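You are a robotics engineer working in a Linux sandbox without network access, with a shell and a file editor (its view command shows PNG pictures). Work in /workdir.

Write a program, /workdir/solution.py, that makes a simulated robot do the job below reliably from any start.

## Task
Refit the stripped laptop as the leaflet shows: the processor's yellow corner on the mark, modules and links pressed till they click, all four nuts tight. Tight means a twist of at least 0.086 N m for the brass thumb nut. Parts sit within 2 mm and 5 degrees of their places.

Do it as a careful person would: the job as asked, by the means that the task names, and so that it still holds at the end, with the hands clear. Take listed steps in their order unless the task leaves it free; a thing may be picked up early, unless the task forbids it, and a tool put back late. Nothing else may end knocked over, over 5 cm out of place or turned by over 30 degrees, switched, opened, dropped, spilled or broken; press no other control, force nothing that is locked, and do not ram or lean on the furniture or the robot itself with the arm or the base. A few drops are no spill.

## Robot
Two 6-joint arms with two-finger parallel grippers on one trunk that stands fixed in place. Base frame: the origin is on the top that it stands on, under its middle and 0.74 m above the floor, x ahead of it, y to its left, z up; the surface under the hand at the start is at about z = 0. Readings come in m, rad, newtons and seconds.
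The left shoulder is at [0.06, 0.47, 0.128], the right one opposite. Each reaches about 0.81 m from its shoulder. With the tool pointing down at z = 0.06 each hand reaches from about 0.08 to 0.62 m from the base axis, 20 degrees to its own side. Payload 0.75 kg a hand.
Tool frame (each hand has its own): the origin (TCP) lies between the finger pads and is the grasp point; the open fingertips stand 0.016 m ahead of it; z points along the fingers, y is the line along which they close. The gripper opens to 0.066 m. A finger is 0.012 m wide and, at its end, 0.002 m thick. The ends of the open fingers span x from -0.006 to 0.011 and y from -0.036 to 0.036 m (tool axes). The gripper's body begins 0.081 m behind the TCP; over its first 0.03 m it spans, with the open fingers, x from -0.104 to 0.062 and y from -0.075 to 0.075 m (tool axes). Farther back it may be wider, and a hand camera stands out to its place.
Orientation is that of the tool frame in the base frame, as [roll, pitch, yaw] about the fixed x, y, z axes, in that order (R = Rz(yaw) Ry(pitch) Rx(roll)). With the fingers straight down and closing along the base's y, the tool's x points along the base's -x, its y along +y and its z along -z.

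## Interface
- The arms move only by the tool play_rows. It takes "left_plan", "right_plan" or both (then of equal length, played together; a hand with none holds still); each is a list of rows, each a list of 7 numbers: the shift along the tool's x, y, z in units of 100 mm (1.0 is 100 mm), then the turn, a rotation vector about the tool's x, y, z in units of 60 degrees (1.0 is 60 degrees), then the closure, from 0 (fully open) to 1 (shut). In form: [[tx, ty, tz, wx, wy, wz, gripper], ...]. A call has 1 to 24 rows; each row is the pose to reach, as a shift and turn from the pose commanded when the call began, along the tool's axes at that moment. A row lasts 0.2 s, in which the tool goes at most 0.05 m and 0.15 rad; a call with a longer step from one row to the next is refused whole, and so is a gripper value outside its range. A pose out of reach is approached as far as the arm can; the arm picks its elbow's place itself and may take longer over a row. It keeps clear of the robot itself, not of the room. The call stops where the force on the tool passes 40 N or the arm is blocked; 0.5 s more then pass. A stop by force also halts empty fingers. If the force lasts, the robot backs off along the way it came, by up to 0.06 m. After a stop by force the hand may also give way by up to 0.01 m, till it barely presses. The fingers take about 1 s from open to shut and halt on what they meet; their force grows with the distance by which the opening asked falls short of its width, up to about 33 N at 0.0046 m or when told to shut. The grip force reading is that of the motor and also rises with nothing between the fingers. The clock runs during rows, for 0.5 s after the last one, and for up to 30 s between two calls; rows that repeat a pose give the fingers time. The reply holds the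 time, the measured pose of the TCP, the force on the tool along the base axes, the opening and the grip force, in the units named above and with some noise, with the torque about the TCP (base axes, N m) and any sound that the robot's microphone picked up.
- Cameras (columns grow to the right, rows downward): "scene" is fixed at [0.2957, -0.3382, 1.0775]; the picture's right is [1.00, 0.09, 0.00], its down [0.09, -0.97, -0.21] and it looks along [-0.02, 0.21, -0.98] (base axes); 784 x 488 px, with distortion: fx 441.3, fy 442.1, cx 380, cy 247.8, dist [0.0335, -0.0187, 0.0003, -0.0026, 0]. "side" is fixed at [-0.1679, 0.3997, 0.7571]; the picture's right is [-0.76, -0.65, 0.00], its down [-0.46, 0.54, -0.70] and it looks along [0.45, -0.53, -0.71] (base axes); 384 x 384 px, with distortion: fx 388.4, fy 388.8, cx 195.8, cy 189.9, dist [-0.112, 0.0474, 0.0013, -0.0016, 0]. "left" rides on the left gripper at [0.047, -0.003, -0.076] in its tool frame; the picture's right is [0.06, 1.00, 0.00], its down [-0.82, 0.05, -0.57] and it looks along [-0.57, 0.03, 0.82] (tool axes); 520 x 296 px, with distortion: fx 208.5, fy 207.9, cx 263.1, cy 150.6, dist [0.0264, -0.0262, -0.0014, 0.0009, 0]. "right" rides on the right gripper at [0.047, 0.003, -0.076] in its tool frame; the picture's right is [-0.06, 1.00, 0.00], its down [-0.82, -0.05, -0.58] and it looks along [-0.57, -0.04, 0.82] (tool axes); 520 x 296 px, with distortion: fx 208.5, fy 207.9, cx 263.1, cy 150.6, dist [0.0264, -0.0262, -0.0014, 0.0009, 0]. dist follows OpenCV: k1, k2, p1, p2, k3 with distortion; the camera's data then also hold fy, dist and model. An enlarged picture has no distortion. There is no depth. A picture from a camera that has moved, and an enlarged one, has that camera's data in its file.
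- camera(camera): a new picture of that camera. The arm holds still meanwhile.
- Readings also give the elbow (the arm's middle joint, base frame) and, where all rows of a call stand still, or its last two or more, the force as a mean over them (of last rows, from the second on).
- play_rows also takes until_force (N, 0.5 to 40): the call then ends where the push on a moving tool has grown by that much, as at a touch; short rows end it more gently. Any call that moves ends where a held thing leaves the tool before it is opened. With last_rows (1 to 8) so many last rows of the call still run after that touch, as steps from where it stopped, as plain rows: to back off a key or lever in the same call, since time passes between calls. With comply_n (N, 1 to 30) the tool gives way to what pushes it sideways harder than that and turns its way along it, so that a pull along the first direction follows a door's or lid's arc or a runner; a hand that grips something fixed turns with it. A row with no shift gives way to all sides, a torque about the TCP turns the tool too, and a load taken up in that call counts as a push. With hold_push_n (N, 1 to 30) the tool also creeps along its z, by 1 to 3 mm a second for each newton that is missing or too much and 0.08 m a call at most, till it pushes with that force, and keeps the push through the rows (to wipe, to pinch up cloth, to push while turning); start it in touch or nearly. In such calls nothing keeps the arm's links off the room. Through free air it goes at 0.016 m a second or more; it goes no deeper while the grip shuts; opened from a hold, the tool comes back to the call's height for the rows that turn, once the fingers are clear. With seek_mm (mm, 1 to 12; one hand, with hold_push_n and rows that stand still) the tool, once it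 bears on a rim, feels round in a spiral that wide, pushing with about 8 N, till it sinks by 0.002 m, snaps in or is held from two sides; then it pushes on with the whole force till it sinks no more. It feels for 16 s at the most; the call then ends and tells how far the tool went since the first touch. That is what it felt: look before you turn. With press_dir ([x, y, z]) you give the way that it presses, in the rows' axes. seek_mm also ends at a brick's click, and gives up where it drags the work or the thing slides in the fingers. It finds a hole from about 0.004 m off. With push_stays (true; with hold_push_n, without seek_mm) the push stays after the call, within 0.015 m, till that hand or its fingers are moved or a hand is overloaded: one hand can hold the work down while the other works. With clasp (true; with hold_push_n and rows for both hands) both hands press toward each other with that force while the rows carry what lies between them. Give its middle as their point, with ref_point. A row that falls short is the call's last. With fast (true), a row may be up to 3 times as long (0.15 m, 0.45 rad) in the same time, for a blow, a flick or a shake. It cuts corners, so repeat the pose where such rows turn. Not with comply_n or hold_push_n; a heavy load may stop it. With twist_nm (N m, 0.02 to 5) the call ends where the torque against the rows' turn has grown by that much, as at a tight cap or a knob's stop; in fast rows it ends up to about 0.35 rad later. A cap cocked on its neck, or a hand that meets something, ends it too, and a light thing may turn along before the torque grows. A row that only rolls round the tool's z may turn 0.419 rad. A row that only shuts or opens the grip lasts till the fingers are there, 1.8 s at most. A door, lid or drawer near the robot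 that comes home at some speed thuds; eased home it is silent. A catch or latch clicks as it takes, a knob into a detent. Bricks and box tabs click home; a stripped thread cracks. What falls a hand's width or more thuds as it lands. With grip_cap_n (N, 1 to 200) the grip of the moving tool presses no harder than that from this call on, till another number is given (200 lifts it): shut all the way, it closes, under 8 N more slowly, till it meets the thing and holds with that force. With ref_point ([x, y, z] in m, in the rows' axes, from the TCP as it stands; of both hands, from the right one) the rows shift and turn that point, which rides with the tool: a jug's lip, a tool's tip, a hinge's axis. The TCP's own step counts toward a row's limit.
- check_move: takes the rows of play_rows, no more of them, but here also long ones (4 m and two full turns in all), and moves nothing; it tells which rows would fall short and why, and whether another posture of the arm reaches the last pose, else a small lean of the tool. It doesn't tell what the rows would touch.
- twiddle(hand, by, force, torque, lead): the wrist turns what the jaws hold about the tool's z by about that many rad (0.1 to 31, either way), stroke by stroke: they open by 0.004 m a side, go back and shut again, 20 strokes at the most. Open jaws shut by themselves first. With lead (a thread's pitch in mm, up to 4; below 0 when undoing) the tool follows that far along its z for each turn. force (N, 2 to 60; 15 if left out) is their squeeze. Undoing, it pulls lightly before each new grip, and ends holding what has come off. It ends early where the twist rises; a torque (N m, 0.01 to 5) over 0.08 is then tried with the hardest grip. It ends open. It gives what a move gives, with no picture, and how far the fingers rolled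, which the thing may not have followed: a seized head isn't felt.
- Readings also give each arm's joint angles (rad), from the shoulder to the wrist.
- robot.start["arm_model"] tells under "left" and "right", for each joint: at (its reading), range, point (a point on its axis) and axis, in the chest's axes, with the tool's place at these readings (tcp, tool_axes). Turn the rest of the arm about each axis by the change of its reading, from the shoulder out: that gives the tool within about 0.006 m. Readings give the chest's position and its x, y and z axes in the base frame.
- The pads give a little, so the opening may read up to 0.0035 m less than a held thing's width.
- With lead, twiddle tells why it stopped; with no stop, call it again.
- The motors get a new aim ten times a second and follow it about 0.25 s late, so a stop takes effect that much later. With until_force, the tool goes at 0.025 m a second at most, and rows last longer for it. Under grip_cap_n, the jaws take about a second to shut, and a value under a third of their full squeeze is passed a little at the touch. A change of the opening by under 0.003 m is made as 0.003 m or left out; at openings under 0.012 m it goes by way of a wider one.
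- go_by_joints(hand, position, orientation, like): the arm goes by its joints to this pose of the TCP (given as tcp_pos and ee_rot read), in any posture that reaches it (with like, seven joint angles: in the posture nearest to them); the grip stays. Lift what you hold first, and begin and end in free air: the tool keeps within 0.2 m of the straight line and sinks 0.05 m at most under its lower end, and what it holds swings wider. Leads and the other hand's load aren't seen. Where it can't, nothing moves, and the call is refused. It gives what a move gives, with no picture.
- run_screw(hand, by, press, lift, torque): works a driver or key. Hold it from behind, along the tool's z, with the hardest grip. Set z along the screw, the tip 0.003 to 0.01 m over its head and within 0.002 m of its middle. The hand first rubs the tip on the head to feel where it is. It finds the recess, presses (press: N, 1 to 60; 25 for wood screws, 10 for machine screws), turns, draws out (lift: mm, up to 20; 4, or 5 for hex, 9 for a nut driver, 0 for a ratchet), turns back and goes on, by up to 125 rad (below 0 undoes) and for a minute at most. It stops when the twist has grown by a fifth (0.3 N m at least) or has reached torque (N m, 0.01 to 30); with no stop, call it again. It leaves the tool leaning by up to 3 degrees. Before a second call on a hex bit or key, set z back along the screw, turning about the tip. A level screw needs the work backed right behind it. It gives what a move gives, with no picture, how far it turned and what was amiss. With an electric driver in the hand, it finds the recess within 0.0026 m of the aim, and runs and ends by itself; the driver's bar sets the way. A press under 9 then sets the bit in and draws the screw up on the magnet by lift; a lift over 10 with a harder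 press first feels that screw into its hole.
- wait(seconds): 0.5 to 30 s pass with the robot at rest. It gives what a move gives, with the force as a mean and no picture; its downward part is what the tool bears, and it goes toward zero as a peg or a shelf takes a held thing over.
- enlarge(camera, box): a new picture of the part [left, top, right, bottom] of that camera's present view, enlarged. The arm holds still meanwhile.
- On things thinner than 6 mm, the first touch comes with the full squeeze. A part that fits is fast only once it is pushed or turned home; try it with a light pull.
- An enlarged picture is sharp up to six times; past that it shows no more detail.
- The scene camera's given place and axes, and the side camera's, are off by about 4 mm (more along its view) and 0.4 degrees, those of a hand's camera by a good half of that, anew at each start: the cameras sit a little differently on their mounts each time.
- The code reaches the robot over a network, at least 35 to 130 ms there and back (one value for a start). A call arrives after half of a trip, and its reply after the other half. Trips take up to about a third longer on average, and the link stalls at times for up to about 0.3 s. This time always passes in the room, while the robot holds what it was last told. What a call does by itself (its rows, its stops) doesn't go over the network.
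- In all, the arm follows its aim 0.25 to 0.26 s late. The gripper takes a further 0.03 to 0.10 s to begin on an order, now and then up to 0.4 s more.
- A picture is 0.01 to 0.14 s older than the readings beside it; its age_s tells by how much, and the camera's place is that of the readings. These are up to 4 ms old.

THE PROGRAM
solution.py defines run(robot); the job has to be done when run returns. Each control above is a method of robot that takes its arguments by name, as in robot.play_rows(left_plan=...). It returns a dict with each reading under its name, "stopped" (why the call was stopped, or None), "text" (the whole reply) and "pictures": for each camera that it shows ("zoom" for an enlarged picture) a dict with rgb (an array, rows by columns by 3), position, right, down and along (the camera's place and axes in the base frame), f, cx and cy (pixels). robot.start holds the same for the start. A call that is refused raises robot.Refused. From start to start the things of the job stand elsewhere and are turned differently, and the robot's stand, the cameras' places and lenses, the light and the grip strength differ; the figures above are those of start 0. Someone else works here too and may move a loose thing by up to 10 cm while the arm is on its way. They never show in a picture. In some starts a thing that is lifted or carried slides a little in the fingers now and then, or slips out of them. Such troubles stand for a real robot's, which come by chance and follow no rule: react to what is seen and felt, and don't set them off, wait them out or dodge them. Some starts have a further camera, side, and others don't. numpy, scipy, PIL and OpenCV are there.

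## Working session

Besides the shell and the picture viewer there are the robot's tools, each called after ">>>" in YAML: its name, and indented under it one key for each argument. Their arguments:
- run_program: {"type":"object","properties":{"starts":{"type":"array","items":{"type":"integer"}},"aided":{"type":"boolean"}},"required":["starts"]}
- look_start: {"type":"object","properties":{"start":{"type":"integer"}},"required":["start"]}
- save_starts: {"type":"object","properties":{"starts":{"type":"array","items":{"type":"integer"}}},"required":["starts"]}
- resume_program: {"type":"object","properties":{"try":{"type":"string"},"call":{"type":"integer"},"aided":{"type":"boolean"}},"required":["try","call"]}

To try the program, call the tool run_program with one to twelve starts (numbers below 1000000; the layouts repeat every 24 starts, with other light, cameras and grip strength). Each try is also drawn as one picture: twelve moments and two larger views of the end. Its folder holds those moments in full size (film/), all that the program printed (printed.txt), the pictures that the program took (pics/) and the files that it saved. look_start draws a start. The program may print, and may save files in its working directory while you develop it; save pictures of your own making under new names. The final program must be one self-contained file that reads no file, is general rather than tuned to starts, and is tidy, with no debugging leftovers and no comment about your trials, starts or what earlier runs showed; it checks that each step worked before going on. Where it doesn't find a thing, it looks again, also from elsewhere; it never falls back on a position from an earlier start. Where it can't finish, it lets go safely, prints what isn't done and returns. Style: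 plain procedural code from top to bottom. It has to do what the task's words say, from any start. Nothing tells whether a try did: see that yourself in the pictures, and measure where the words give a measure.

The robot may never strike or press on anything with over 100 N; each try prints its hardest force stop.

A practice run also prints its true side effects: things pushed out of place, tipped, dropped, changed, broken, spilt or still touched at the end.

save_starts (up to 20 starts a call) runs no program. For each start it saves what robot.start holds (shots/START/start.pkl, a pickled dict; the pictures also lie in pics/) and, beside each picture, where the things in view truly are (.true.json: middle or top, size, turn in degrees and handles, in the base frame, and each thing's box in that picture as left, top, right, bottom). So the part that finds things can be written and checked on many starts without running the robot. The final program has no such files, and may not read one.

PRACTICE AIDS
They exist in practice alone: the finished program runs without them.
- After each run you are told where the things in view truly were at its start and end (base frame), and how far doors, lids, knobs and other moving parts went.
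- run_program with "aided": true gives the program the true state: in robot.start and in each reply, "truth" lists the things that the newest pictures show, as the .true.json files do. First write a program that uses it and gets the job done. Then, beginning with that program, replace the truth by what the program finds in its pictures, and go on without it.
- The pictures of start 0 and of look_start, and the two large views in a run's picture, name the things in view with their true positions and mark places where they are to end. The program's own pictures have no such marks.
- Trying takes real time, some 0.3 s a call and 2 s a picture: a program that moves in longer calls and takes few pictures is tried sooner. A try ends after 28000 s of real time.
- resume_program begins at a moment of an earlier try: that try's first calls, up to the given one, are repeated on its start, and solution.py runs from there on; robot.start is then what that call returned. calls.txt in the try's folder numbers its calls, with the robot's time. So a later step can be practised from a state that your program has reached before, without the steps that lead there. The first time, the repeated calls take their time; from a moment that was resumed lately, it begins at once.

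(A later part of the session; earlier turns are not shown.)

View /tmp/a.jpg

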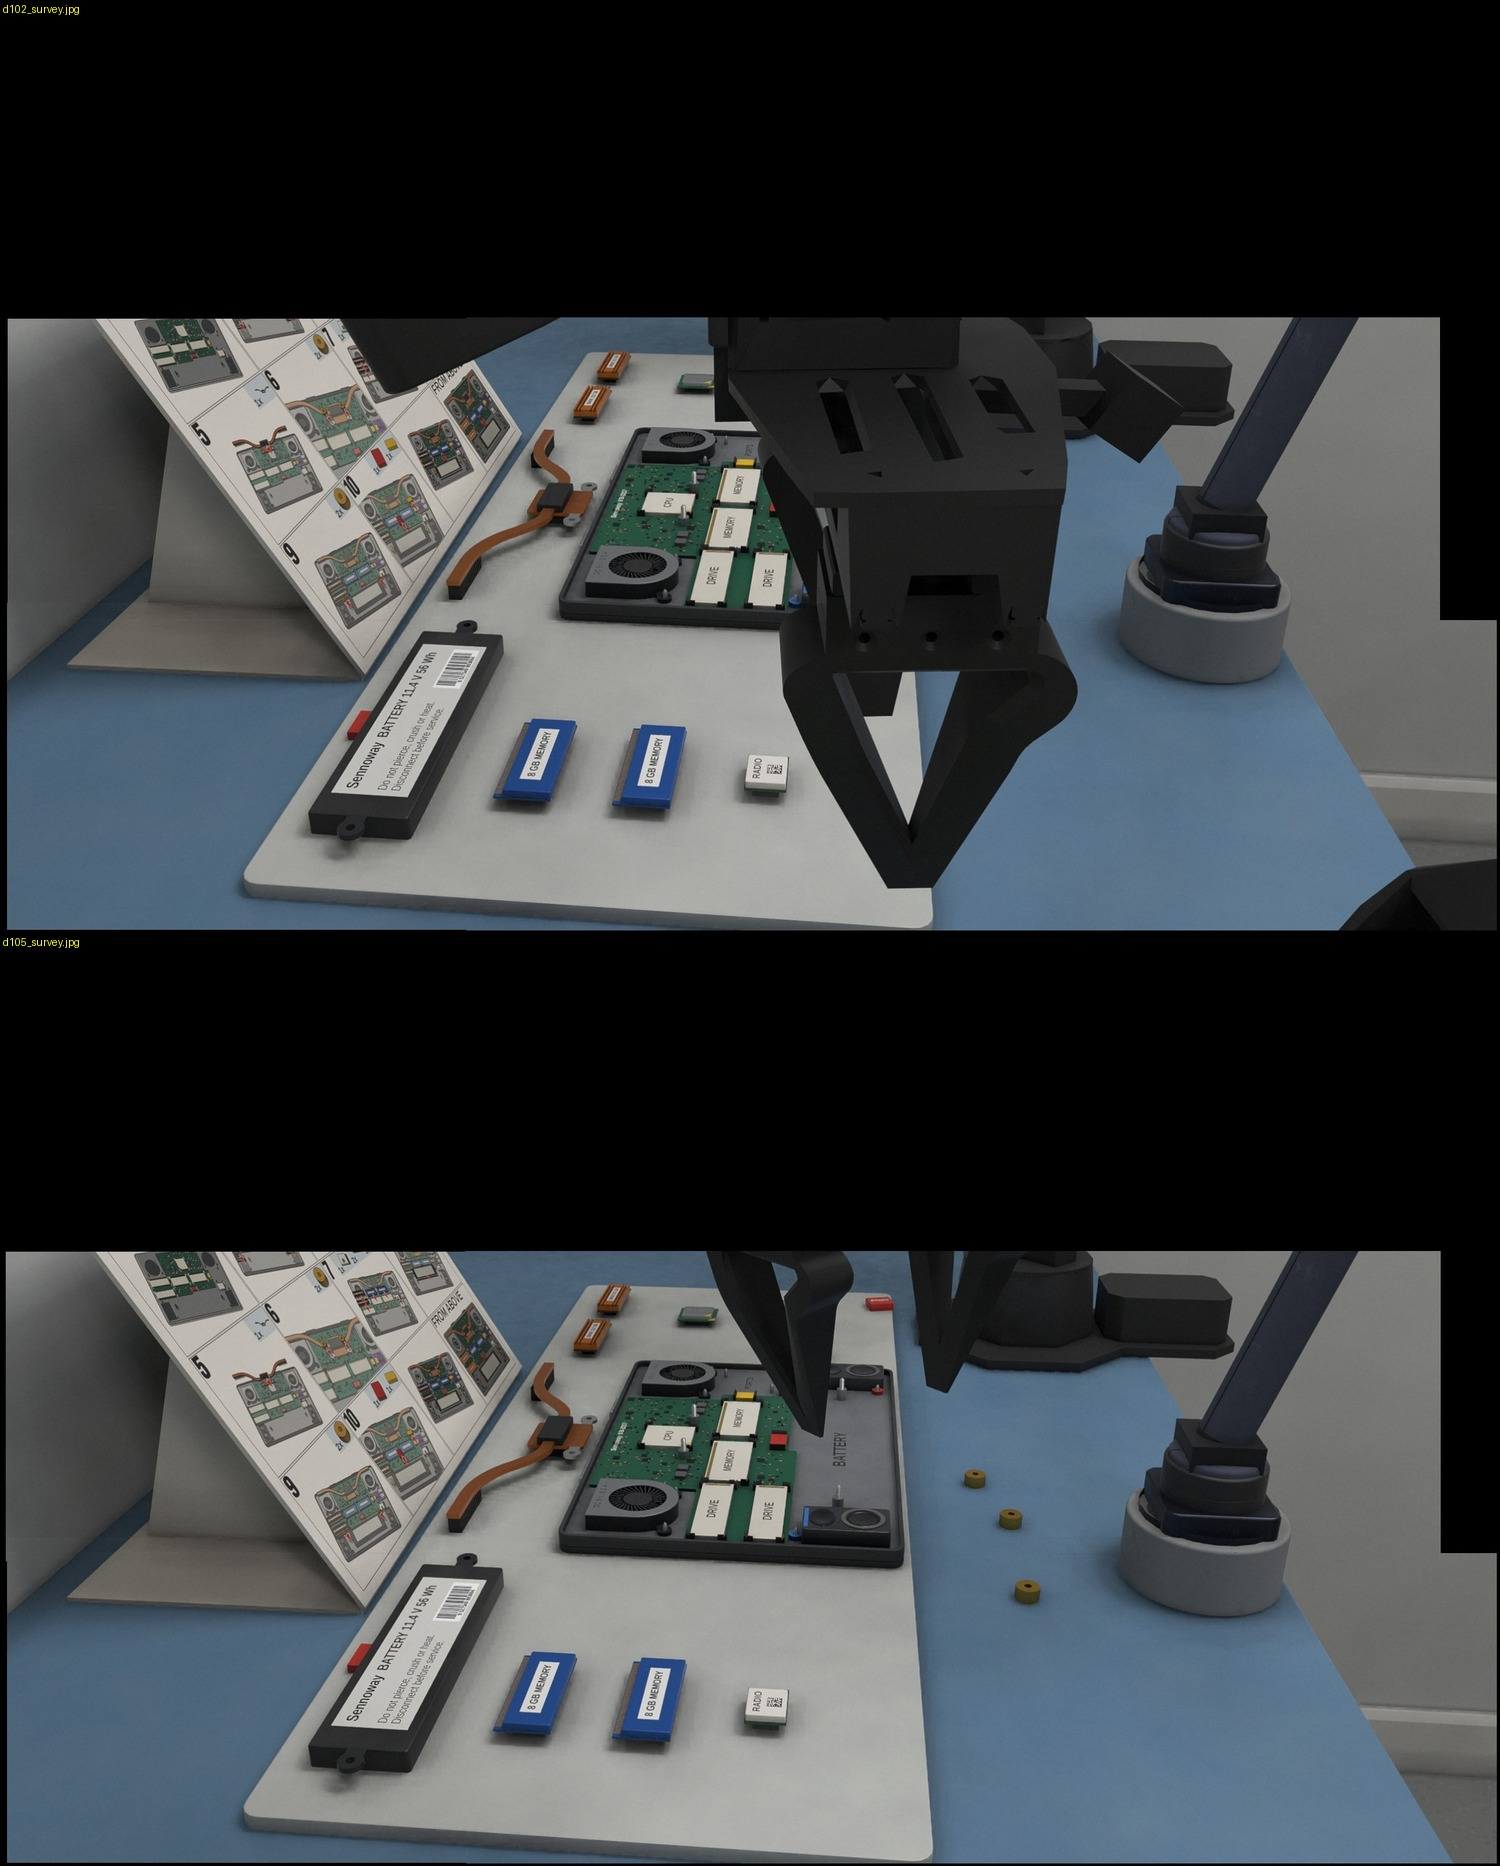

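```bash
cd /workdir && sed -n '/===== memory module 0/,$p' runs/027_start32/log.txt | grep -v -E "opening|travel|learn|steer" | cut -c1-180 | head -90
```

```text
1082   1471  ===== memory module 0
1083   1471   plan memory module [-327.2 29.6 11.6 h-0.1 t0.2] left lean -10 cost 0.4 final True open 41 hold [ 1.6 -2.3 19.4] goal [-40.0 11.0 22.6 h0.0 t0.0] 0s
1085   1477     park right
1089   1483    recognise memorymodule [-329.7 26.3 14.0 h0.0 t0.1] s0.84 d [-2.5 -3.3  2.4][-0.1  0.   0.2] d155_rmemorymodule
1089   1483   spot -> True
1090   1483   plan memory module [-329.7 26.3 14.0 h0.0 t0.1] left lean -10 cost 0.3 final True open 41 hold [ 1.6 -2.3 19.4] goal [-40.0 11.0 22.6 h0.0 t0.0] 0s
1092   1486    match memorymodule [-329.6 26.2 14.1 h0.1 t0.4] s0.82 d [ 0.1 -0.1  0.2][ 0.2 -0.1  0. ] d156_memorymodule
1101   1494     lower 1 off [0.3 0.2 0.5] rot [ 0.   0.1 -0.1] F [1.  0.3 2.6]
1102   1496    grip -> True
1103   1497   take -> True
1104   1500      REPLY play_rows stopped in row 8 (left hand): the held thing left the tool; the commanded pose is now the measured one {'stopped in row 8 (left hand)': 'the held t
1104   1500   put -> False
1105   1500   plan memory module [-328.8 89.0 15.0 h0.0 t2.6] left lean -10 cost 0.4 final True open 41 hold [ 1.6 -2.3 19.4] goal [-40.0 11.0 22.6 h0.0 t0.0] 0s
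1107   1506     park left
1111   1512    recognise memorymodule [-329.9 87.9 14.4 h0.0 t0.2] s0.84 d [-1.2 -1.1 -0.6][-2.5  0.   0. ] d157_rmemorymodule
1111   1512   spot -> True
1112   1512   plan memory module [-329.9 87.9 14.3 h0.0 t0.3] left lean -10 cost 0.3 final True open 41 hold [ 1.6 -2.3 19.4] goal [-40.0 11.0 22.6 h0.0 t0.0] 0s
1114   1515    match memorymodule [-329.9 88.3 14.3 h0.0 t0.5] s0.80 d [ 0.   0.3 -0. ][ 0.2 -0.1  0. ] d158_memorymodule
1124   1525     lower 1 off [-0.7  0.7  0.2] rot [ 0.3  0.  -0.2] F [-0.7  0.7  2.2]
1125   1526    grip -> True
1126   1528   take -> True
1130   1532    match memorymodule [-37.6 9.8 43.1 h0.0 t1.0] s0.72 d [1.1 0.  0.3][ 0.7 -0.   0.2] d160_memorymodule
1139   1540    lower 2 off [ 0.7 -0.2  6.8] rot [-0.  -0.  -0.4] F [-0.2  0.   9.4]
1142   1542    match memorymodule [-40.5 10.6 44.0 h-0.3 t0.4] s0.73 d [ 0.  -0.   0.1][-0.1 -0.2 -0. ] d162_memorymodule
1148   1548    lower 1 off [ 0.2 -1.3  6.6] rot [-0.  -0.3  0.2] F [0.5 0.9 8.1]
1151   1549    match memorymodule [-40.7 12.1 44.8 h0.0 t0.2] s0.72 d [-0.1  0.   0.1][-0.3  0.1 -0.2] d164_memorymodule
1157   1555    lower 0 off [-0.  -0.4  6.6] rot [-0.1 -0.1  0. ] F [ 2.6 -3.3  7.3]
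1160   1556    match memorymodule [-39.6 11.6 45.4 h-0.0 t0.3] s0.69 d [-0. -0.  0.][-0.3  0.  -0. ] d166_memorymodule
1166   1563    lower 1 off [-0.6 -0.3  6.8] rot [ 0.1 -0.1  0.1] F [-0.7  1.6  8.2]
1169   1564    match memorymodule [-41.3 12.4 43.6 h0.1 t0.2] s0.73 d [ 0. -0.  0.][ 0.1 -0.1 -0. ] d168_memorymodule
1175   1570    lower 1 off [0.5 0.2 6.7] rot [ 0.1 -0.  -0.1] F [-1.2  3.5  7.8]
1178   1571    match memorymodule [-39.0 10.9 46.2 h-0.3 t0.8] s0.68 d [ 0.  0. -0.][ 0.1 -0.2 -0. ] d170_memorymodule
1187   1580    lower 1 off [ 0.6 -0.4  6.7] rot [-0.1 -0.1  0.1] F [ 0.7 -1.   8.2]
1190   1581    match memorymodule [-41.2 11.8 44.3 h0.1 t0.3] s0.69 d [ 0. -0. -0.][-0.1 -0.1 -0.1] d172_memorymodule
1209   1599    lower 2 off [ 0.5 -1.   6.9] rot [ 0.  -0.5 -0.2] F [-0.3  0.4  6.4]
1212   1600    match memorymodule [-42.9 11.3 36.7 h0.1 t0.9] s0.67 d [-0.1  0.   0. ][-0.   0.3 -0. ] d174_memorymodule
1233   1620    lower 2 off [ 1.3 -0.3  6.6] rot [-0.2 -0.4 -0.2] F [ 0.6  1.5 10.3]
1233   1620   put -> False
1239   1626    match memorymodule [-40.2 13.2 28.0 h1.7 t6.3] s0.74 d [-0.2  2.2  5.4][-6.3 -0.2  1.7] d176_memorymodule
1239   1626    match memorymodule [-38.2 13.3 27.1 h2.1 t6.4] s0.63 d [ 0.8  1.4 -2.1][-5.7  3.5  1.9] d177_memorymodule
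1239   1626   inspect -> [2.2 5.4 1.7 6.3]
1239   1626   settle False true in its socket
1240   1626    REPLY check_move None {'right hand would fall short': 'row 5, 6, 7, 8, 9, 10 (row 5: the arm would meet the other arm; short by 0.043 m and 0.122 rad; no clear postu
1240   1626   plan memory module [-40.2 13.2 28.0 h1.7 t6.3] right lean 0 cost 0.2 final True open 41 hold [-2.4 -2.3 18.3] goal [-40.0 11.0 22.6 h0.0 t0.0] 0s
1242   1634     park left
1246   1640    recognise memorymodule [-39.9 13.0 28.4 h1.7 t5.9] s0.78 d [ 0.2 -0.2  0.4][ 0.4 -0.   0. ] d178_rmemorymodule
1246   1640   spot -> True
1247   1640   plan memory module [-39.9 13.0 28.4 h1.7 t5.9] right lean 0 cost 0.0 final True open 41 hold [-2.4 -2.3 18.3] goal [-40.0 11.0 22.6 h0.0 t0.0] 0s
1249   1643    match memorymodule [-40.0 12.9 28.4 h1.7 t6.1] s0.79 d [-0.1 -0.1 -0. ][-0.2  0.1 -0. ] d179_memorymodule
1258   1652     lower 1 off [ 0.2 -0.2  0.5] rot [ 0.  -0.1 -0. ] F [0.7 1.3 3. ]
1259   1653    grip -> True
1260   1655   take -> True
1263   1656    match memorymodule [-40.3 11.3 44.1 h0.1 t0.9] s0.74 d [ 0.9 -0.1 -0.3][-1.3 -0.3 -0.2] d181_memorymodule
1271   1664    lower 1 off [-0.4  0.9  7. ] rot [ 0.1 -0.1 -0.1] F [ 1.1  1.  12.4]
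1274   1665    match memorymodule [-40.6 11.9 43.3 h0.0 t0.4] s0.72 d [ 0. -0.  0.][-0.4 -0.6  0. ] d183_memorymodule
1282   1674    lower 1 off [ 0.  -0.2  6.8] rot [ 0.1 -0.1 -0. ] F [-1.1 -3.1  9. ]
1285   1675    match memorymodule [-41.1 11.8 44.2 h-0.1 t0.4] s0.75 d [0. 0. 0.][ 0.2 -0.6 -0. ] d185_memorymodule
1290   1680    lower 0 off [-0.   0.   7.1] rot [-0.1 -0.2 -0.2] F [-0.1  0.5  5.1]
1293   1681    match memorymodule [-39.7 12.9 43.7 h-0.3 t0.3] s0.75 d [0. 0. 0.][ 0.1 -0.2  0. ] d187_memorymodule
1299   1688    lower 1 off [0.5 0.2 6.7] rot [ 0.1 -0.3 -0.1] F [ 0.5 -0.8 10.8]
1302   1689    match memorymodule [-40.7 12.0 43.9 h-0.0 t0.4] s0.72 d [0.1 0.  0. ][ 0.2 -0.7 -0. ] d189_memorymodule
1307   1694    lower 0 off [-0.1  1.1  6.8] rot [ 0.  -0.1  0.2] F [ 0.1  1.4 11. ]
1310   1696    match memorymodule [-40.6 12.6 43.8 h-0.0 t0.6] s0.72 d [ 0. -0. -0.][ 0.3 -0.5  0. ] d191_memorymodule
1324   1709    lower 1 off [0.4 0.5 6.5] rot [-0.1 -0.1 -0.2] F [0.5 0.8 8.7]
1327   1710    match memorymodule [-40.0 12.9 43.2 h-0.1 t0.5] s0.73 d [0. 0. 0.][ 0.2 -0.4  0. ] d193_memorymodule
1333   1717    lower 1 off [-0.8  0.4  7. ] rot [-0.1 -0.1  0.2] F [-1.9 -2.9  8. ]
1336   1718    match memorymodule [-40.9 10.7 42.4 h0.1 t0.4] s0.75 d [ 0.   0.  -0.1][ 0.3 -0.4  0. ] d195_memorymodule
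1342   1724    lower 1 off [0.6 0.4 6.6] rot [ 0.1 -0.4  0.1] F [ 0.1 -1.8 10.9]
1342   1724   put -> False
1348   1730    match memorymodule [-40.6 13.4 27.5 h1.7 t6.8] s0.79 d [-0.6  2.4  4.9][-6.8  0.1  1.7] d197_memorymodule
1348   1730    match memorymodule [-40.5 13.4 27.6 h1.6 t6.8] s0.78 d [-0.9  2.1 -1.6][-7.  -0.4  1.7] d198_memorymodule
1348   1730   inspect -> [2.5 4.9 1.7 6.8]
1348   1730   settle False true in its socket
1350   1730   plan memory module [-40.6 13.4 27.5 h1.7 t6.8] right lean 0 cost 6.6 final True open 41 hold [-2.4 -2.3 18.6] goal [-40.0 11.0 22.6 h0.0 t0.0] 4s
1353   1738    recognise memorymodule [-40.7 13.3 27.9 h1.6 t6.3] s0.77 d [-0.1 -0.1  0.4][ 0.5 -0.3 -0. ] d199_rmemorymodule
1353   1738   spot -> True
1355   1738   plan memory module [-40.6 13.3 28.1 h1.6 t6.4] right lean 0 cost 5.9 final True open 41 hold [-2.4 -2.3 18.6] goal [-40.0 11.0 22.6 h0.0 t0.0] 3s
1357   1745    match memorymodule [-40.5 13.5 27.9 h1.7 t6.6] s0.77 d [ 0.1  0.2 -0.2][-0.2  0.1  0. ] d200_memorymodule
1367   1754     lower 2 off [-1.3 -0.4 -0.3] rot [-0.   0.  -0.2] F [-3.3 -2.9  2.7]
1368   1756    grip -> True
1369   1758   take -> True
1370   1759      REPLY play_rows stopped in row 1 (right hand): the held thing left the tool; the commanded pose is now the measured one {'stopped in row 1 (right hand)': 'the held
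1370   1759   put -> False
1372   1761   park left
1374   1766   park right
1383   1766   match other [-0.6 -0.3 0.5 h-0.0 t0.0] s0.52 d [-0.6 -0.3  0.5][-0.  0. -0.] d201_other
1383   1766   match other [-0.7 -0.4 0.6 h-0.0 t0.1] s0.53 d [-0.7 -0.4  0.6][-0.  0. -0.] d202_other
1383   1766   survey 5s d203_survey
1383   1766       memorymodule [-23.2 25.9 10.7 h7.8 t6.8]
1385   1766   plan memory module [-23.2 25.9 10.7 h7.8 t6.8] right lean 0 cost 23.6 final True open 36 hold [11.6 -2.3 18.6] goal [-40.0 11.0 22.6 h0.0 t0.0] 4s
```

```bash
cd /workdir && sed -n '/===== drive 0/,$p' runs/027_start28/log.txt | grep -v -E "opening|travel|learn|steer|park|match other" | cut -c1-180 | head -60; echo; sed -n '/===== battery 0/,$p' runs/027_start46/log.txt | grep -v -E "opening|travel|learn|steer|park|match other" | cut -c1-180 | head -70
```

```text
 933   1217  ===== drive 0
 936   1217   plan drive [239.9 170.1 10.4 h-0.1 t0.1] right lean 28 cost 0.6 final True open 38 hold [ 4.   0.  17.9] goal [-119.0 15.0 22.6 h0.0 t0.0] 0s
 940   1224    recognise drive [240.2 168.3 15.8 h0.0 t0.1] s0.60 d [ 0.3 -1.8  5.4][-0.1 -0.   0.1] d129_rdrive
 940   1224   spot -> True
 943   1224   plan drive [240.2 168.3 15.8 h0.0 t0.1] right lean 28 cost 0.5 final True open 38 hold [ 4.   0.  17.9] goal [-119.0 15.0 22.6 h0.0 t0.0] 0s
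 945   1226    match drive [240.2 168.2 15.1 h0.1 t0.3] s0.79 d [ 0.  -0.1 -0.7][-0.1  0.2  0. ] d130_drive
 954   1234     lower 1 off [-0.1 -0.4  0.1] rot [ 0.1  0.  -0.1] F [1.  0.2 2.4]
 955   1235    grip -> True
 956   1237     REPLY play_rows stopped in row 6 (right hand): the held thing left the tool; the commanded pose is now the measured one {'stopped in row 6 (right hand)': 'the held 
 956   1237   take -> False
 959   1237   plan drive [355.1 170.5 9.4 h-0.1 t0.1] right lean 28 cost 0.5 final True open 38 hold [ 4.   0.  17.9] goal [-119.0 15.0 22.6 h0.0 t0.0] 0s
 965   1248    recognise drive [355.0 168.2 15.7 h0.0 t0.1] s0.63 d [-0.1 -2.2  6.3][-0.2 -0.   0.1] d131_rdrive
 965   1248   spot -> True
 968   1248   plan drive [355.0 168.2 15.7 h0.0 t0.1] right lean 28 cost 0.5 final True open 38 hold [ 4.   0.  17.9] goal [-119.0 15.0 22.6 h0.0 t0.0] 0s
 970   1250    match drive [355.1 168.3 15.0 h0.0 t0.3] s0.80 d [ 0.1  0.1 -0.6][-0.1  0.3 -0. ] d132_drive
 980   1259     lower 1 off [-0.6 -1.  -0.7] rot [-0.  -0.2  0.4] F [-1.5  0.   1.2]
 981   1261    grip -> True
 982   1262   take -> True
 983   1265      REPLY play_rows stopped in row 6 (right hand): the held thing left the tool; the commanded pose is now the measured one {'stopped in row 6 (right hand)': 'the held
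 983   1265   put -> False
 996   1271   survey 1s d135_survey
 996   1271       drive [241.2 171.3 10.4 h-3.1 t0.2]
 999   1271   plan drive [241.2 171.3 10.4 h-3.1 t0.2] right lean -20 cost 1.0 final True open 38 hold [-2.6  0.  22.1] goal [-119.0 15.0 22.6 h0.0 t0.0] 0s
1003   1280    recognise drive [241.4 169.1 15.2 h-3.0 t0.1] s0.89 d [ 0.2 -2.2  4.8][-0.1 -0.   0.1] d136_rdrive
1003   1280   spot -> True
1005   1280   plan drive [241.4 169.1 15.2 h-3.0 t0.1] right lean -20 cost 0.4 final True open 38 hold [-2.6  0.  20.1] goal [-119.0 15.0 22.6 h0.0 t0.0] 0s
1007   1283    match drive [241.4 169.1 15.0 h-3.0 t0.1] s0.87 d [ 0.1  0.  -0.2][ 0.  0. -0.] d137_drive
1016   1290     lower 1 off [ 0.5 -0.8  0.8] rot [ 0.3  0.  -0. ] F [0.4 0.9 2.4]
1017   1292    grip -> True
1018   1294   take -> True
1022   1297    match drive [-122.5 17.3 50.9 h-0.0 t1.3] s0.77 d [-0.1 -0.  -0.1][-0.2 -0.  -0.1] d139_drive
1034   1307    lower 3 off [1.1 0.1 0.8] rot [-0.  -0.1  0.2] F [ 1.3 -2.4  5.1]
1034   1307   put -> True
1040   1313    match drive [-118.2 14.5 25.0 h0.2 t0.8] s0.91 d [ 0.8 -0.5  2.4][ 0.3 -0.8  0.2] d141_drive
1040   1313    match drive [-118.2 14.5 25.0 h0.2 t0.8] s0.91 d [ 0.9 -1.6  1.6][ 0.3 -0.8  0.4] d142_drive
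1040   1313   inspect -> [0.9 2.4 0.2 0.8]
1053   1324   lower 4 off [0.9 1.7 0.7] rot [ 0.3 -0.6  0.1] F [-0.2  0.6  7.6]
1064   1333   lower 3 off [0.4 0.8 0.9] rot [-0.  -0.1  0.1] F [-0.6 -1.   5.3]
1065   1334   push 4 None off [0.4 0.7 0.4] rot [ 0.1 -0.2  0.1] F [ 0.2  2.3 12.1] []
1066   1335   push 4 None off [0.4 0.4 0.3] rot [ 0.4 -0.2 -0.3] F [ 2.3  6.8 14.9] []
1067   1336   push 4 None off [-0.1  0.1 -0. ] rot [ 0.8  0.3 -1. ] F [ 0.3  3.4 17.8] []
1068   1337   push 4 None off [-0.3 -0.1 -0.1] rot [ 1.2  0.6 -1.5] F [ 0.9  7.2 20.4] []
1069   1338     REPLY play_rows None {'heard': 'snap'}
1069   1338   push 4 None off [-0.2 -0.6 -1. ] rot [ 1.3  0.9 -1.8] F [ 3.8 11.9 26.1] ['snap']
1074   1343    match drive [-117.9 14.9 23.7 h0.6 t0.9] s0.91 d [ 1.1 -0.1  1.1][ 0.3 -0.8  0.6] d146_drive
1074   1343    match drive [-117.9 14.9 23.7 h0.6 t0.9] s0.91 d [ 0.2  0.4 -1.3][ 0.  -0.1  0.4] d147_drive
1074   1343   inspect -> [1.1 1.1 0.6 0.9]
1074   1343   settle True None
1074   1343  RESULT drive 0 True [-117.9 14.9 23.7 h0.6 t0.9] 
1074   1343  ===== drive 1
1087   1350   survey 2s d150_survey
1100   1359   survey 2s d153_survey
1113   1369   survey 2s d156_survey
1126   1379   survey 2s d159_survey
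1139   1389   survey 2s d162_survey
1152   1398   survey 2s d165_survey
1165   1408   survey 2s d168_survey
1178   1417   survey 2s d171_survey
1191   1427   survey 2s d174_survey
1204   1437   survey 2s d177_survey

1431   1703  ===== battery 0
1433   1703   plan battery [-300.2 164.1 7.8 h-0.1 t0.2] left lean -10 cost 0.2 final True open 66 hold [ 1.6  0.  24.1] goal [0.0 -70.0 17.0 h0.0 t0.0] 0s
1437   1709    recognise battery [-300.9 164.8 7.5 h0.0 t0.0] s0.88 d [-0.7  0.7 -0.3][0.1 0.1 0.1] d216_rbattery
1437   1709   spot -> True
1439   1709   plan battery [-300.9 164.8 7.5 h0.0 t0.0] left lean -10 cost 0.2 final True open 66 hold [ 1.6  0.  24.1] goal [0.0 -70.0 17.0 h0.0 t0.0] 0s
1441   1713    match battery [-300.6 164.9 7.3 h0.0 t0.2] s0.89 d [ 0.4  0.1 -0.2][-0.2 -0.  -0. ] d217_battery
1451   1721     lower 1 off [-0.8 -0.1 -1.1] rot [ 0.2  0.2 -0. ] F [0.1 0.2 2.5]
1452   1722    grip -> True
1453   1724     REPLY play_rows stopped in row 6 (left hand): the held thing left the tool; the commanded pose is now the measured one {'stopped in row 6 (left hand)': 'the held th
1453   1724   take -> False
1466   1730   survey 10s d220_survey
1466   1730       battery [-300.3 162.4 7.2 h0.0 t0.1]
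1466   1730       topplednut [75.9 -64.4 8.5 h-167.3 t0.0]
1468   1730   plan battery [-300.3 162.4 7.2 h0.0 t0.1] left lean -10 cost 0.3 final True open 66 hold [ 1.6  0.  24.1] goal [0.0 -70.0 17.0 h0.0 t0.0] 0s
1472   1751    recognise battery [-299.8 163.0 7.4 h-0.0 t0.1] s0.89 d [0.5 0.6 0.2][ 0.   0.1 -0.1] d221_rbattery
1472   1751   spot -> True
1474   1751   plan battery [-299.8 163.0 7.4 h-0.0 t0.1] left lean -10 cost 0.2 final True open 66 hold [ 1.6  0.  24.1] goal [0.0 -70.0 17.0 h0.0 t0.0] 0s
1476   1754    match battery [-299.6 163.0 7.1 h-0.0 t0.3] s0.90 d [ 0.2  0.  -0.3][-0.2 -0.  -0. ] d222_battery
1486   1762     lower 1 off [-0.2  0.2 -0.2] rot [-0.  -0.1  0.3] F [-0.2  0.7  1.5]
1487   1763    grip -> True
1488   1765   take -> True
1492   1769    match battery [-1.0 -72.7 40.3 h0.3 t1.4] s0.54 d [-0.9 -0.8 -0.7][-0.7  1.   0.5] d224_battery
1496   1773    lower 1 off [ 0.9 -1.5 14.5] rot [-0.2 -0.5  0.2] F [ 1.1 -0.6 12. ]
1499   1774    match battery [-0.5 -71.9 38.0 h0.1 t0.3] s0.60 d [ 0.7  0.5 -1.3][-0.1 -0.8 -0.2] d226_battery
1507   1782    lower 2 off [-0.5 -1.5 13. ] rot [ 0.2 -0.5 -0.3] F [-0.4  0.3  6.5]
1510   1783    match battery [-1.1 -70.3 37.6 h-0.5 t0.9] s0.75 d [ 0.4  0.3 -1. ][ 0.3 -1.4 -0.3] d228_battery
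1516   1789    lower 2 off [-0.4 -1.6 12.2] rot [-0.2 -0.3 -0. ] F [0.  1.5 7.5]
1519   1790    match battery [-0.4 -72.5 38.6 h-0.1 t1.0] s0.71 d [ 0.3  0.  -0.2][ 0.3 -1.6 -0.1] d230_battery
1536   1805    lower 6 off [ 1.3 -0.6  8.5] rot [-0.  -0.6 -0.3] F [-1.6  6.2  9.7]
1539   1806    match battery [0.3 -72.0 37.9 h-0.3 t3.8] s0.75 d [ 0.9 -0.  -0. ][ 0.  -4.5  0. ] d232_battery
1544   1811    lower 1 off [-0.5 -0.4 11.8] rot [ 0.2 -0.2 -0.1] F [ 0.3 -2.5  6.4]
1547   1812    match battery [0.2 -70.3 40.0 h0.2 t0.9] s0.75 d [ 0.8  0.1 -0.2][ 0.1 -1.5  0. ] d234_battery
1559   1823    lower 4 off [ 0.2 -0.2  8.4] rot [ 0.1 -0.1  0.1] F [ 0.1 -0.2  5.4]
1562   1824    match battery [0.1 -70.5 40.0 h-0.1 t4.4] s0.76 d [ 1.1  0.  -0.1][ 0.2 -4.8 -0. ] d236_battery
1568   1830    lower 1 off [ 0.4 -0.4  8.1] rot [-0.1  0.1  0.1] F [ 1.9 -5.8  6.6]
1571   1832    match battery [-0.4 -70.6 39.8 h0.2 t4.1] s0.78 d [ 1.   0.  -0.1][-0.  -4.8 -0.1] d238_battery
1576   1837    lower 1 off [-0.8  0.4 11.8] rot [-0.1  0.   0.1] F [ 2.  -7.1  9.2]
1576   1837   put -> False
1582   1842    match battery [1.5 -69.2 17.3 h-2.0 t3.3] s0.14 d [1.5 0.8 0.3][ 1.   3.2 -2. ] d240_battery
1582   1842    match battery [-0.1 -71.8 34.8 h-0.9 t2.0] s0.36 d [-0.4 -0.6  6. ][ 1.9  0.4 -0.8] d241_battery
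1582   1842   inspect -> [ 1.8 17.8  0.9  2. ]
1582   1842   settle False true in its socket
1583   1842    REPLY check_move None {'right hand would fall short': 'row 5, 6, 7, 8, 9, 10 (row 5: the arm would meet the other arm; short by 0.129 m and 0.332 rad; no clear postu
1583   1842   plan battery [-0.1 -71.8 34.8 h-0.9 t2.0] right lean 0 cost 0.2 final True open 66 hold [-2.4  0.  23. ] goal [0.0 -70.0 17.0 h0.0 t0.0] 0s
1589   1853    recognise battery [0.1 -71.0 28.9 h-1.2 t21.4] s0.69 d [ 0.3  0.6 -6. ][19.4 -1.8 -0.1] d242_rbattery
1589   1853   spot -> True
1590   1853   plan battery [0.1 -71.0 28.9 h-1.2 t21.4] right lean -20 cost 2.0 final True open 66 hold [-0.6  0.  24.6] goal [0.0 -70.0 17.0 h0.0 t0.0] 0s
1593   1858    match battery [0.2 -70.7 28.2 h-1.1 t21.3] s0.78 d [ 0.1  0.  -0.7][-0.1 -0.   0.1] d243_battery
1602   1866     lower 1 off [ 0.2 -0.4  0.4] rot [-0.1  0.1  0.2] F [0.5 1.7 1.8]
1603   1867    grip -> True
1604   1869   take -> True
1608   1871    match battery [-1.3 -69.7 41.1 h-0.5 t1.2] s0.77 d [-0.  -0.2 -0.2][-1.3 -0.5 -0.7] d245_battery
1613   1876    lower 1 off [ 0.1  1.  10.7] rot [-0.1 -0.3 -0.1] F [ 0.7 -2.8  9.4]
1616   1877    match battery [1.4 -70.6 38.5 h-0.2 t2.9] s0.69 d [0.5 0.1 0.2][ 0.2 -2.5 -0.1] d247_battery
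1626   1886    lower 2 off [ 0.2  1.1 10.8] rot [ 0.1 -0.2  0.3] F [-0.3 -0.5  6.4]
1629   1887    match battery [1.2 -70.8 37.8 h-0.3 t2.9] s0.72 d [0.5 0.1 0.2][ 0.3 -2.3 -0.1] d249_battery
1638   1895    lower 3 off [-0.3  2.6 11. ] rot [ 0.1 -0.7  0. ] F [-2.1 -1.4  6.6]
1641   1896    match battery [2.3 -69.3 38.7 h-0.5 t2.9] s0.76 d [ 0.3 -0.   0.1][-0.1 -2.3  0. ] d251_battery
1647   1902    lower 2 off [ 0.9  0.5 10.8] rot [ 0.2 -0.1  0.2] F [-1.1 -2.   6.6]
1650   1903    match battery [0.6 -70.1 38.5 h-0.0 t2.6] s0.77 d [ 0.6 -0.   0.1][ 0.1 -2.   0.1] d253_battery
1657   1909    lower 3 off [ 0.6  1.3 10.9] rot [ 0.2 -0.7  0.2] F [-0.3 -3.9  8.4]
1660   1910    match battery [0.8 -71.6 39.0 h0.1 t3.2] s0.77 d [ 0.4 -0.   0.1][-0.2 -2.6  0. ] d255_battery
1664   1914    lower 0 off [ 1.8  2.1 17.7] rot [ 0.3 -0.6  0. ] F [ 0.6 -0.3  9.3]
1667   1915    match battery [1.3 -70.1 38.3 h0.3 t2.4] s0.26 d [-0.4 -0.2 -0.5][-0.  -1.7  0.6] d257_battery
1667   1915    match battery [2.2 -69.8 32.2 h-0.4 t1.9] s0.78 d [ 0.4  0.2 -6.6][ 0.6 -1.2 -0. ] d258_battery
1677   1924    lower 2 off [ 0.6  0.7 11. ] rot [-0.1 -0.3  0.1] F [-1.7 -8.5 12. ]
1680   1925    match battery [1.5 -71.2 37.9 h0.2 t2.6] s0.75 d [ 0.4 -0.   0. ][-0.2 -2.1 -0. ] d260_battery
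1688   1932    lower 4 off [0.6 1.6 7.9] rot [-0.  -0.4  0.3] F [-2.3 -8.  11.2]
1688   1932   put -> False
1694   1938    match battery [-0.0 -68.8 19.4 h1.2 t1.7] s0.53 d [-0.   1.2  2.4][ 1.7 -0.1  1.2] d262_battery
```

```bash
cd /workdir && sed -n '/===== nut 0/,/===== radio/p' runs/027_start46/log.txt | grep -v -E "opening|travel|learn|steer|park|match other|stroke|grip_anew|grip -> True|lower|push|check_move" | cut -c1-200 | head -90
```

```text
 391    415  ===== nut 0
 392    415   plan nut [199.8 -127.2 5.1 h88.1 t0.0] right lean 0 cost 4.2 final False open 31 hold [ 2.4  0.  21. ] goal [0.0 -70.0 18.1 h-90.0 t0.0] 0s
 396    422    recognise nut [201.1 -128.6 4.5 h83.4 t12.5] s0.12 d [-1.4 -1.3 -0.6][-3.7 11.9 -4.7] d085_rnut
 396    422    recognise topplednut [200.7 -125.0 0.9 h90.4 t0.0] s0.52 d [ 2.2 -0.8 -4.2][-0.  -0.   2.3] d086_rtopplednut
 396    422   spot -> True
 397    422   plan nut [200.7 -125.0 0.9 h90.3 t0.0] right lean 10 cost 4.0 final False open 31 hold [ 3.1  0.  21.2] goal [65.0 -70.0 18.1 h-90.0 t0.0] 0s
 399    424    match topplednut [200.4 -125.7 1.3 h89.4 t0.1] s0.37 d [-0.7  0.3  0.4][-0.  -0.1 -1. ] d087_topplednut
 412    436   take -> True
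 417    444    match topplednut [64.6 -72.5 35.4 h-89.9 t0.6] s0.31 d [ 0.5 -0.   0.1][-0.  -0.4  0. ] d089_topplednut
 417    444    match topplednut [64.6 -72.3 36.1 h-88.5 t0.9] s0.34 d [0.4 0.  0.8][ 0.4 -1.   1.4] d090_topplednut
 431    456   put -> True
 436    460   plan nut [65.0 -70.0 17.0 h90.0 t0.0] right lean -28 cost 0.7 final False open 31 hold [ 1.8 -0.  22.6] goal [-4.6 -74.6 21.9 h-135.0 t60.0] 0s
 440    465    recognise nut [64.6 -70.0 17.6 h89.8 t0.1] s0.25 d [-0.   0.4  0.6][ 0.  -0.1 -0.2] d091_rnut
 440    465    recognise topplednut [64.4 -76.3 14.2 h89.7 t0.0] s0.28 d [-6.3  0.6 -2.8][-0.   0.  -0.3] d092_rtopplednut
 440    465   spot -> False
 441    465   plan nut [-232.6 -17.6 9.7 h91.1 t0.0] left lean 10 cost 2.7 final False open 31 hold [ 3.1  0.  19.2] goal [-35.0 -70.0 17.0 h80.0 t0.0] 5s
 448    484    recognise nut [-233.1 -17.4 9.2 h93.3 t0.0] s0.69 d [ 0.1  0.5 -0.6][-0.   0.   2.3] d093_rnut
 448    484    recognise topplednut [-233.0 -14.1 6.8 h87.3 t0.0] s0.26 d [ 3.4  0.3 -2.9][ 0.   0.  -3.8] d094_rtopplednut
 448    484   spot -> True
 449    484   plan nut [-233.1 -17.5 9.3 h92.2 t0.0] left lean 10 cost 2.7 final False open 31 hold [ 3.1  0.  19.2] goal [0.0 -70.0 17.0 h140.0 t0.0] 7s
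 451    493    match nut [-232.7 -17.5 8.1 h92.2 t0.1] s0.51 d [-0.  -0.3 -1.2][0.  0.1 0. ] d095_nut
 462    504   take -> True
 466    507    match nut [0.7 -68.5 34.1 h139.7 t0.7] s0.62 d [-0.2 -0.  -0.1][-0.3  0.2 -0. ] d097_nut
 478    517   put -> True
 482    521   plan nut [0.6 -69.1 18.5 h140.3 t0.0] right lean 0 cost 0.2 final True open 31 hold [ 1.7 -1.7 19. ] goal [33.0 46.0 36.6 h60.0 t0.0] 1s
 488    532    recognise nut [-0.5 -68.0 17.1 h141.2 t0.0] s0.69 d [ 1.5 -0.2 -1.3][-0.  -0.   0.9] d098_rnut
 488    532    recognise topplednut [0.9 -71.3 21.6 h135.0 t0.0] s0.31 d [-1.7  1.5  3.1][-0.  -0.  -5.3] d099_rtopplednut
 488    532   spot -> True
 489    532   plan nut [-0.5 -68.0 17.1 h141.2 t0.0] right lean 0 cost 0.0 final True open 31 hold [ 1.7 -1.7 19. ] goal [33.0 46.0 36.6 h60.0 t0.0] 1s
 491    535    match nut [-0.4 -68.0 17.1 h141.2 t0.0] s0.65 d [-0. -0. -0.][ 0. -0.  0.] d100_nut
 502    546   take -> True
 507    554     match nut [32.9 45.6 50.5 h-13.6 t1.1] s0.46 d [-1.2  1.2 -0.6][0.7 0.9 0.1] d102_nut
 507    554     match nut [33.7 44.2 48.1 h-17.3 t0.5] s0.59 d [-0.1 -0.  -3. ][-0.2 -0.2 -3.7] d103_nut
 516    562    put -> True
 525    579    withstands_pull -> True
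 525    579   thread_on -> True
 633    802      REPLY play_rows stopped in row 3 (right hand): the torque grew by the amount asked; the commanded pose is now the measured one {'stopped in row 3 (right hand)': 'the torque grew by th
 648    814    wring -> (np.False_, 0.2) -5 7 7 5 13 10 13 10 11 14 13 12 19 16 20 q6 -2.307 twist 0.2 tip [33.1 45.9 33.8] lead [  1.3 -19.  -12.6  -1.2   7.3  32.6] F [ 1.  -0.6 -3. ] 13.0 []
 660    824    wring -> (np.True_, 0.19) -10 10 10 12 12 13 14 14 19 14 16 17 q6 -2.212 twist 0.17 tip [33.  45.2 33.8] lead [  0.  -19.3 -12.   -0.1   4.3  28.1] F [-0.5  0.8 -1.2] 13.0 []
 660    824   tighten -> True
 666    830    match nut [33.1 46.0 29.0 h-0.2 t0.4] s0.64 d [ 0.1  0.  -0.8][ 0.4 -0.1 -0.2] d105_nut
 666    830    match nut [33.1 46.0 29.0 h-0.2 t0.4] s0.64 d [ 0.1  0.  -0.8][ 0.4 -0.1 -0.2] d106_nut
 666    830   inspect -> [ 0.1 -0.8  0.2  0.4]
 666    830   settle True None
 666    830  RESULT nut 0 True [33.1 46.0 29.0 h-0.2 t0.4] 
 666    830  ===== nut 1
 667    830   plan nut [149.7 -210.6 9.6 h92.5 t0.0] right lean -20 cost 3.2 final False open 31 hold [-0.6  0.  20.6] goal [0.0 -70.0 17.0 h20.0 t0.0] 5s
 675    853    recognise nut [150.0 -208.8 0.7 h91.4 t0.0] s0.48 d [ 1.8 -0.4 -9. ][-0.  -0.  -1.1] d107_rnut
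 675    853    recognise topplednut [147.5 -212.0 -2.8 h-176.3 t0.0] s0.02 d [ -1.3   2.2 -12.5][-0.1 -0.  91.2] d108_rtopplednut
 675    853   spot -> True
 676    853   plan nut [150.0 -208.8 0.7 h91.4 t0.0] right lean -20 cost 3.1 final False open 31 hold [-0.6  0.  20.6] goal [65.0 -70.0 17.0 h20.0 t0.0] 6s
 678    861    match nut [150.1 -209.0 0.2 h91.2 t0.0] s0.63 d [-0.2 -0.1 -0.4][-0.   0.1 -0.2] d109_nut
 689    872   take -> True
 693    875    match nut [67.2 -68.4 33.8 h20.0 t0.5] s0.62 d [ 1.8  0.  -0.4][-0.1  0.1 -0. ] d111_nut
 700    880    match nut [65.3 -70.8 33.6 h19.9 t1.3] s0.44 d [ 0.  -0.  -0.1][-0.4 -1.1 -0.1] d113_nut
 700    880    match nut [65.7 -70.7 33.9 h18.9 t3.0] s0.59 d [ 0.4 -0.1  0.2][-0.6 -2.8 -1. ] d114_nut
 706    884    match nut [66.0 -70.3 32.0 h19.9 t2.4] s0.53 d [ 0.2 -0.1  0.1][-0.7 -2.2 -0. ] d116_nut
 712    888    match nut [66.4 -68.5 31.9 h19.9 t0.8] s0.60 d [ 1.  -0.1  0.1][ 0.   0.8 -0. ] d118_nut
 717    891    match nut [66.1 -70.7 31.8 h19.9 t2.0] s0.58 d [ 0.2 -0.   0.1][-0.1 -1.7 -0. ] d120_nut
 723    894    match nut [64.2 -69.2 30.9 h19.7 t1.1] s0.60 d [0.2 0.  0.1][-0.1 -1.1 -0. ] d122_nut
 729    898    match nut [68.0 -69.8 32.1 h19.6 t2.4] s0.47 d [0.1 0.  0.1][-0.1 -2.1 -0. ] d124_nut
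 729    898    match nut [68.4 -69.7 32.3 h19.8 t3.3] s0.58 d [0.5 0.  0.4][-0.1 -3.   0.2] d125_nut
 736    903    match nut [66.0 -69.9 34.0 h19.8 t2.6] s0.57 d [0.2 0.1 0.3][ 0.7 -2.2 -0. ] d127_nut
 740    907   put -> False
 746    911   plan nut [65.4 -69.0 30.3 h19.7 t0.0] right lean 0 cost 0.2 final True open 31 hold [-1.7 -1.7 19. ] goal [-33.0 46.0 36.6 h60.0 t0.0] 1s
 750    917    recognise nut [62.1 -62.6 27.8 h21.3 t5.9] s0.19 d [-1.   7.2 -2.5][0.1 5.9 1.6] d128_rnut
 750    917    recognise topplednut [62.8 -66.3 26.0 h102.3 t0.0] s0.36 d [-1.5  3.5 -4.3][ 0.  -0.  82.6] d129_rtopplednut
 750    917   spot -> True
 752    917   plan nut [71.8 -61.6 36.9 h96.5 t0.0] right lean 28 cost 2.3 final False open 31 hold [-6.   0.  20.4] goal [-4.6 -74.6 21.9 h45.0 t60.0] 0s
 755    920    match topplednut [70.7 -64.6 36.3 h96.8 t0.0] s0.17 d [-2.9  1.4 -0.6][ 0.  -0.   0.3] d130_topplednut
 755    920   take -> False
 757    920   plan nut [71.8 -61.6 36.9 h96.5 t0.0] right lean 28 cost 2.3 final False open 31 hold [-6.   0.  20.4] goal [-4.6 -74.6 21.9 h45.0 t60.0] 0s
 758    922      REPLY play_rows None {'right hand out of reach, approached as far as the arm can': "row 2 (row 2: the arm would meet the robot's body; short by 0.004 m and 0.0 rad)"}
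 760    923    recognise nut [72.5 -67.6 40.3 h94.7 t19.5] s0.09 d [-6.1  0.   3.4][-19.5  -0.6  -1.8] d131_rnut
 760    923    recognise topplednut [70.8 -65.4 36.5 h97.0 t0.0] s0.41 d [-3.6  1.4 -0.4][-0.  -0.   0.5] d132_rtopplednut
 760    923   spot -> True
 762    923   plan nut [70.9 -65.3 36.6 h97.0 t0.0] right lean -28 cost 2.7 final False open 31 hold [-1.8  0.  22.6] goal [-4.6 -74.6 21.9 h45.0 t60.0] 0s
 768    937    match topplednut [70.9 -65.5 36.4 h96.3 t0.1] s-0.28 d [-0.2 -0.  -0.2][ 0.1 -0.  -0.7] d133_topplednut
 768    937   take -> False
 770    937   plan nut [70.9 -65.3 36.6 h97.0 t0.0] right lean -28 cost 2.3 final False open 31 hold [-1.8  0.  22.6] goal [-4.6 -74.6 21.9 h45.0 t60.0] 0s
 771    938      REPLY play_rows None {'right hand out of reach, approached as far as the arm can': "row 3 (row 3: the arm would meet the robot's body; short by 0.014 m and 0.0 rad)"}
 773    940    recognise nut [68.2 -66.9 39.1 h95.3 t32.6] s0.09 d [-1.3  2.8  2.5][ 1.9 32.6 -1.7] d134_rnut
 773    940    recognise topplednut [70.9 -65.9 36.5 h91.2 t0.0] s-0.14 d [-0.5  0.1 -0.1][ 0.  -0.  -5.8] d135_rtopplednut
 773    940   spot -> True
 775    940   plan nut [76.0 -85.1 39.6 h8.6 t0.1] right lean 28 cost 1.0 final False open 31 hold [-6.   0.  20.4] goal [-4.6 -74.6 21.9 h45.0 t60.0] 0s
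 780    949    match topplednut [75.9 -85.0 39.6 h9.1 t0.1] s-0.28 d [-0.   0.1  0. ][-0.  -0.   0.5] d136_topplednut
 780    949   take -> False
 781    949   plan nut [-287.9 -228.9 8.3 h91.5 t0.0] left lean 20 cost 3.0 final False open 31 hold [ 3.7  1.  19. ] goal [-35.0 -70.0 17.0 h80.0 t0.0] 5s
 787    964    recognise nut [-291.0 -228.0 2.0 h93.7 t0.0] s0.82 d [ 1.   3.1 -6.3][ 0.  -0.   2.2] d137_rnut
 787    964    recognise topplednut [-289.8 -227.8 -3.7 h-177.7 t0.0] s0.21 d [  1.2   1.9 -12. ][ 0.   0.  90.8] d138_rtopplednut
```

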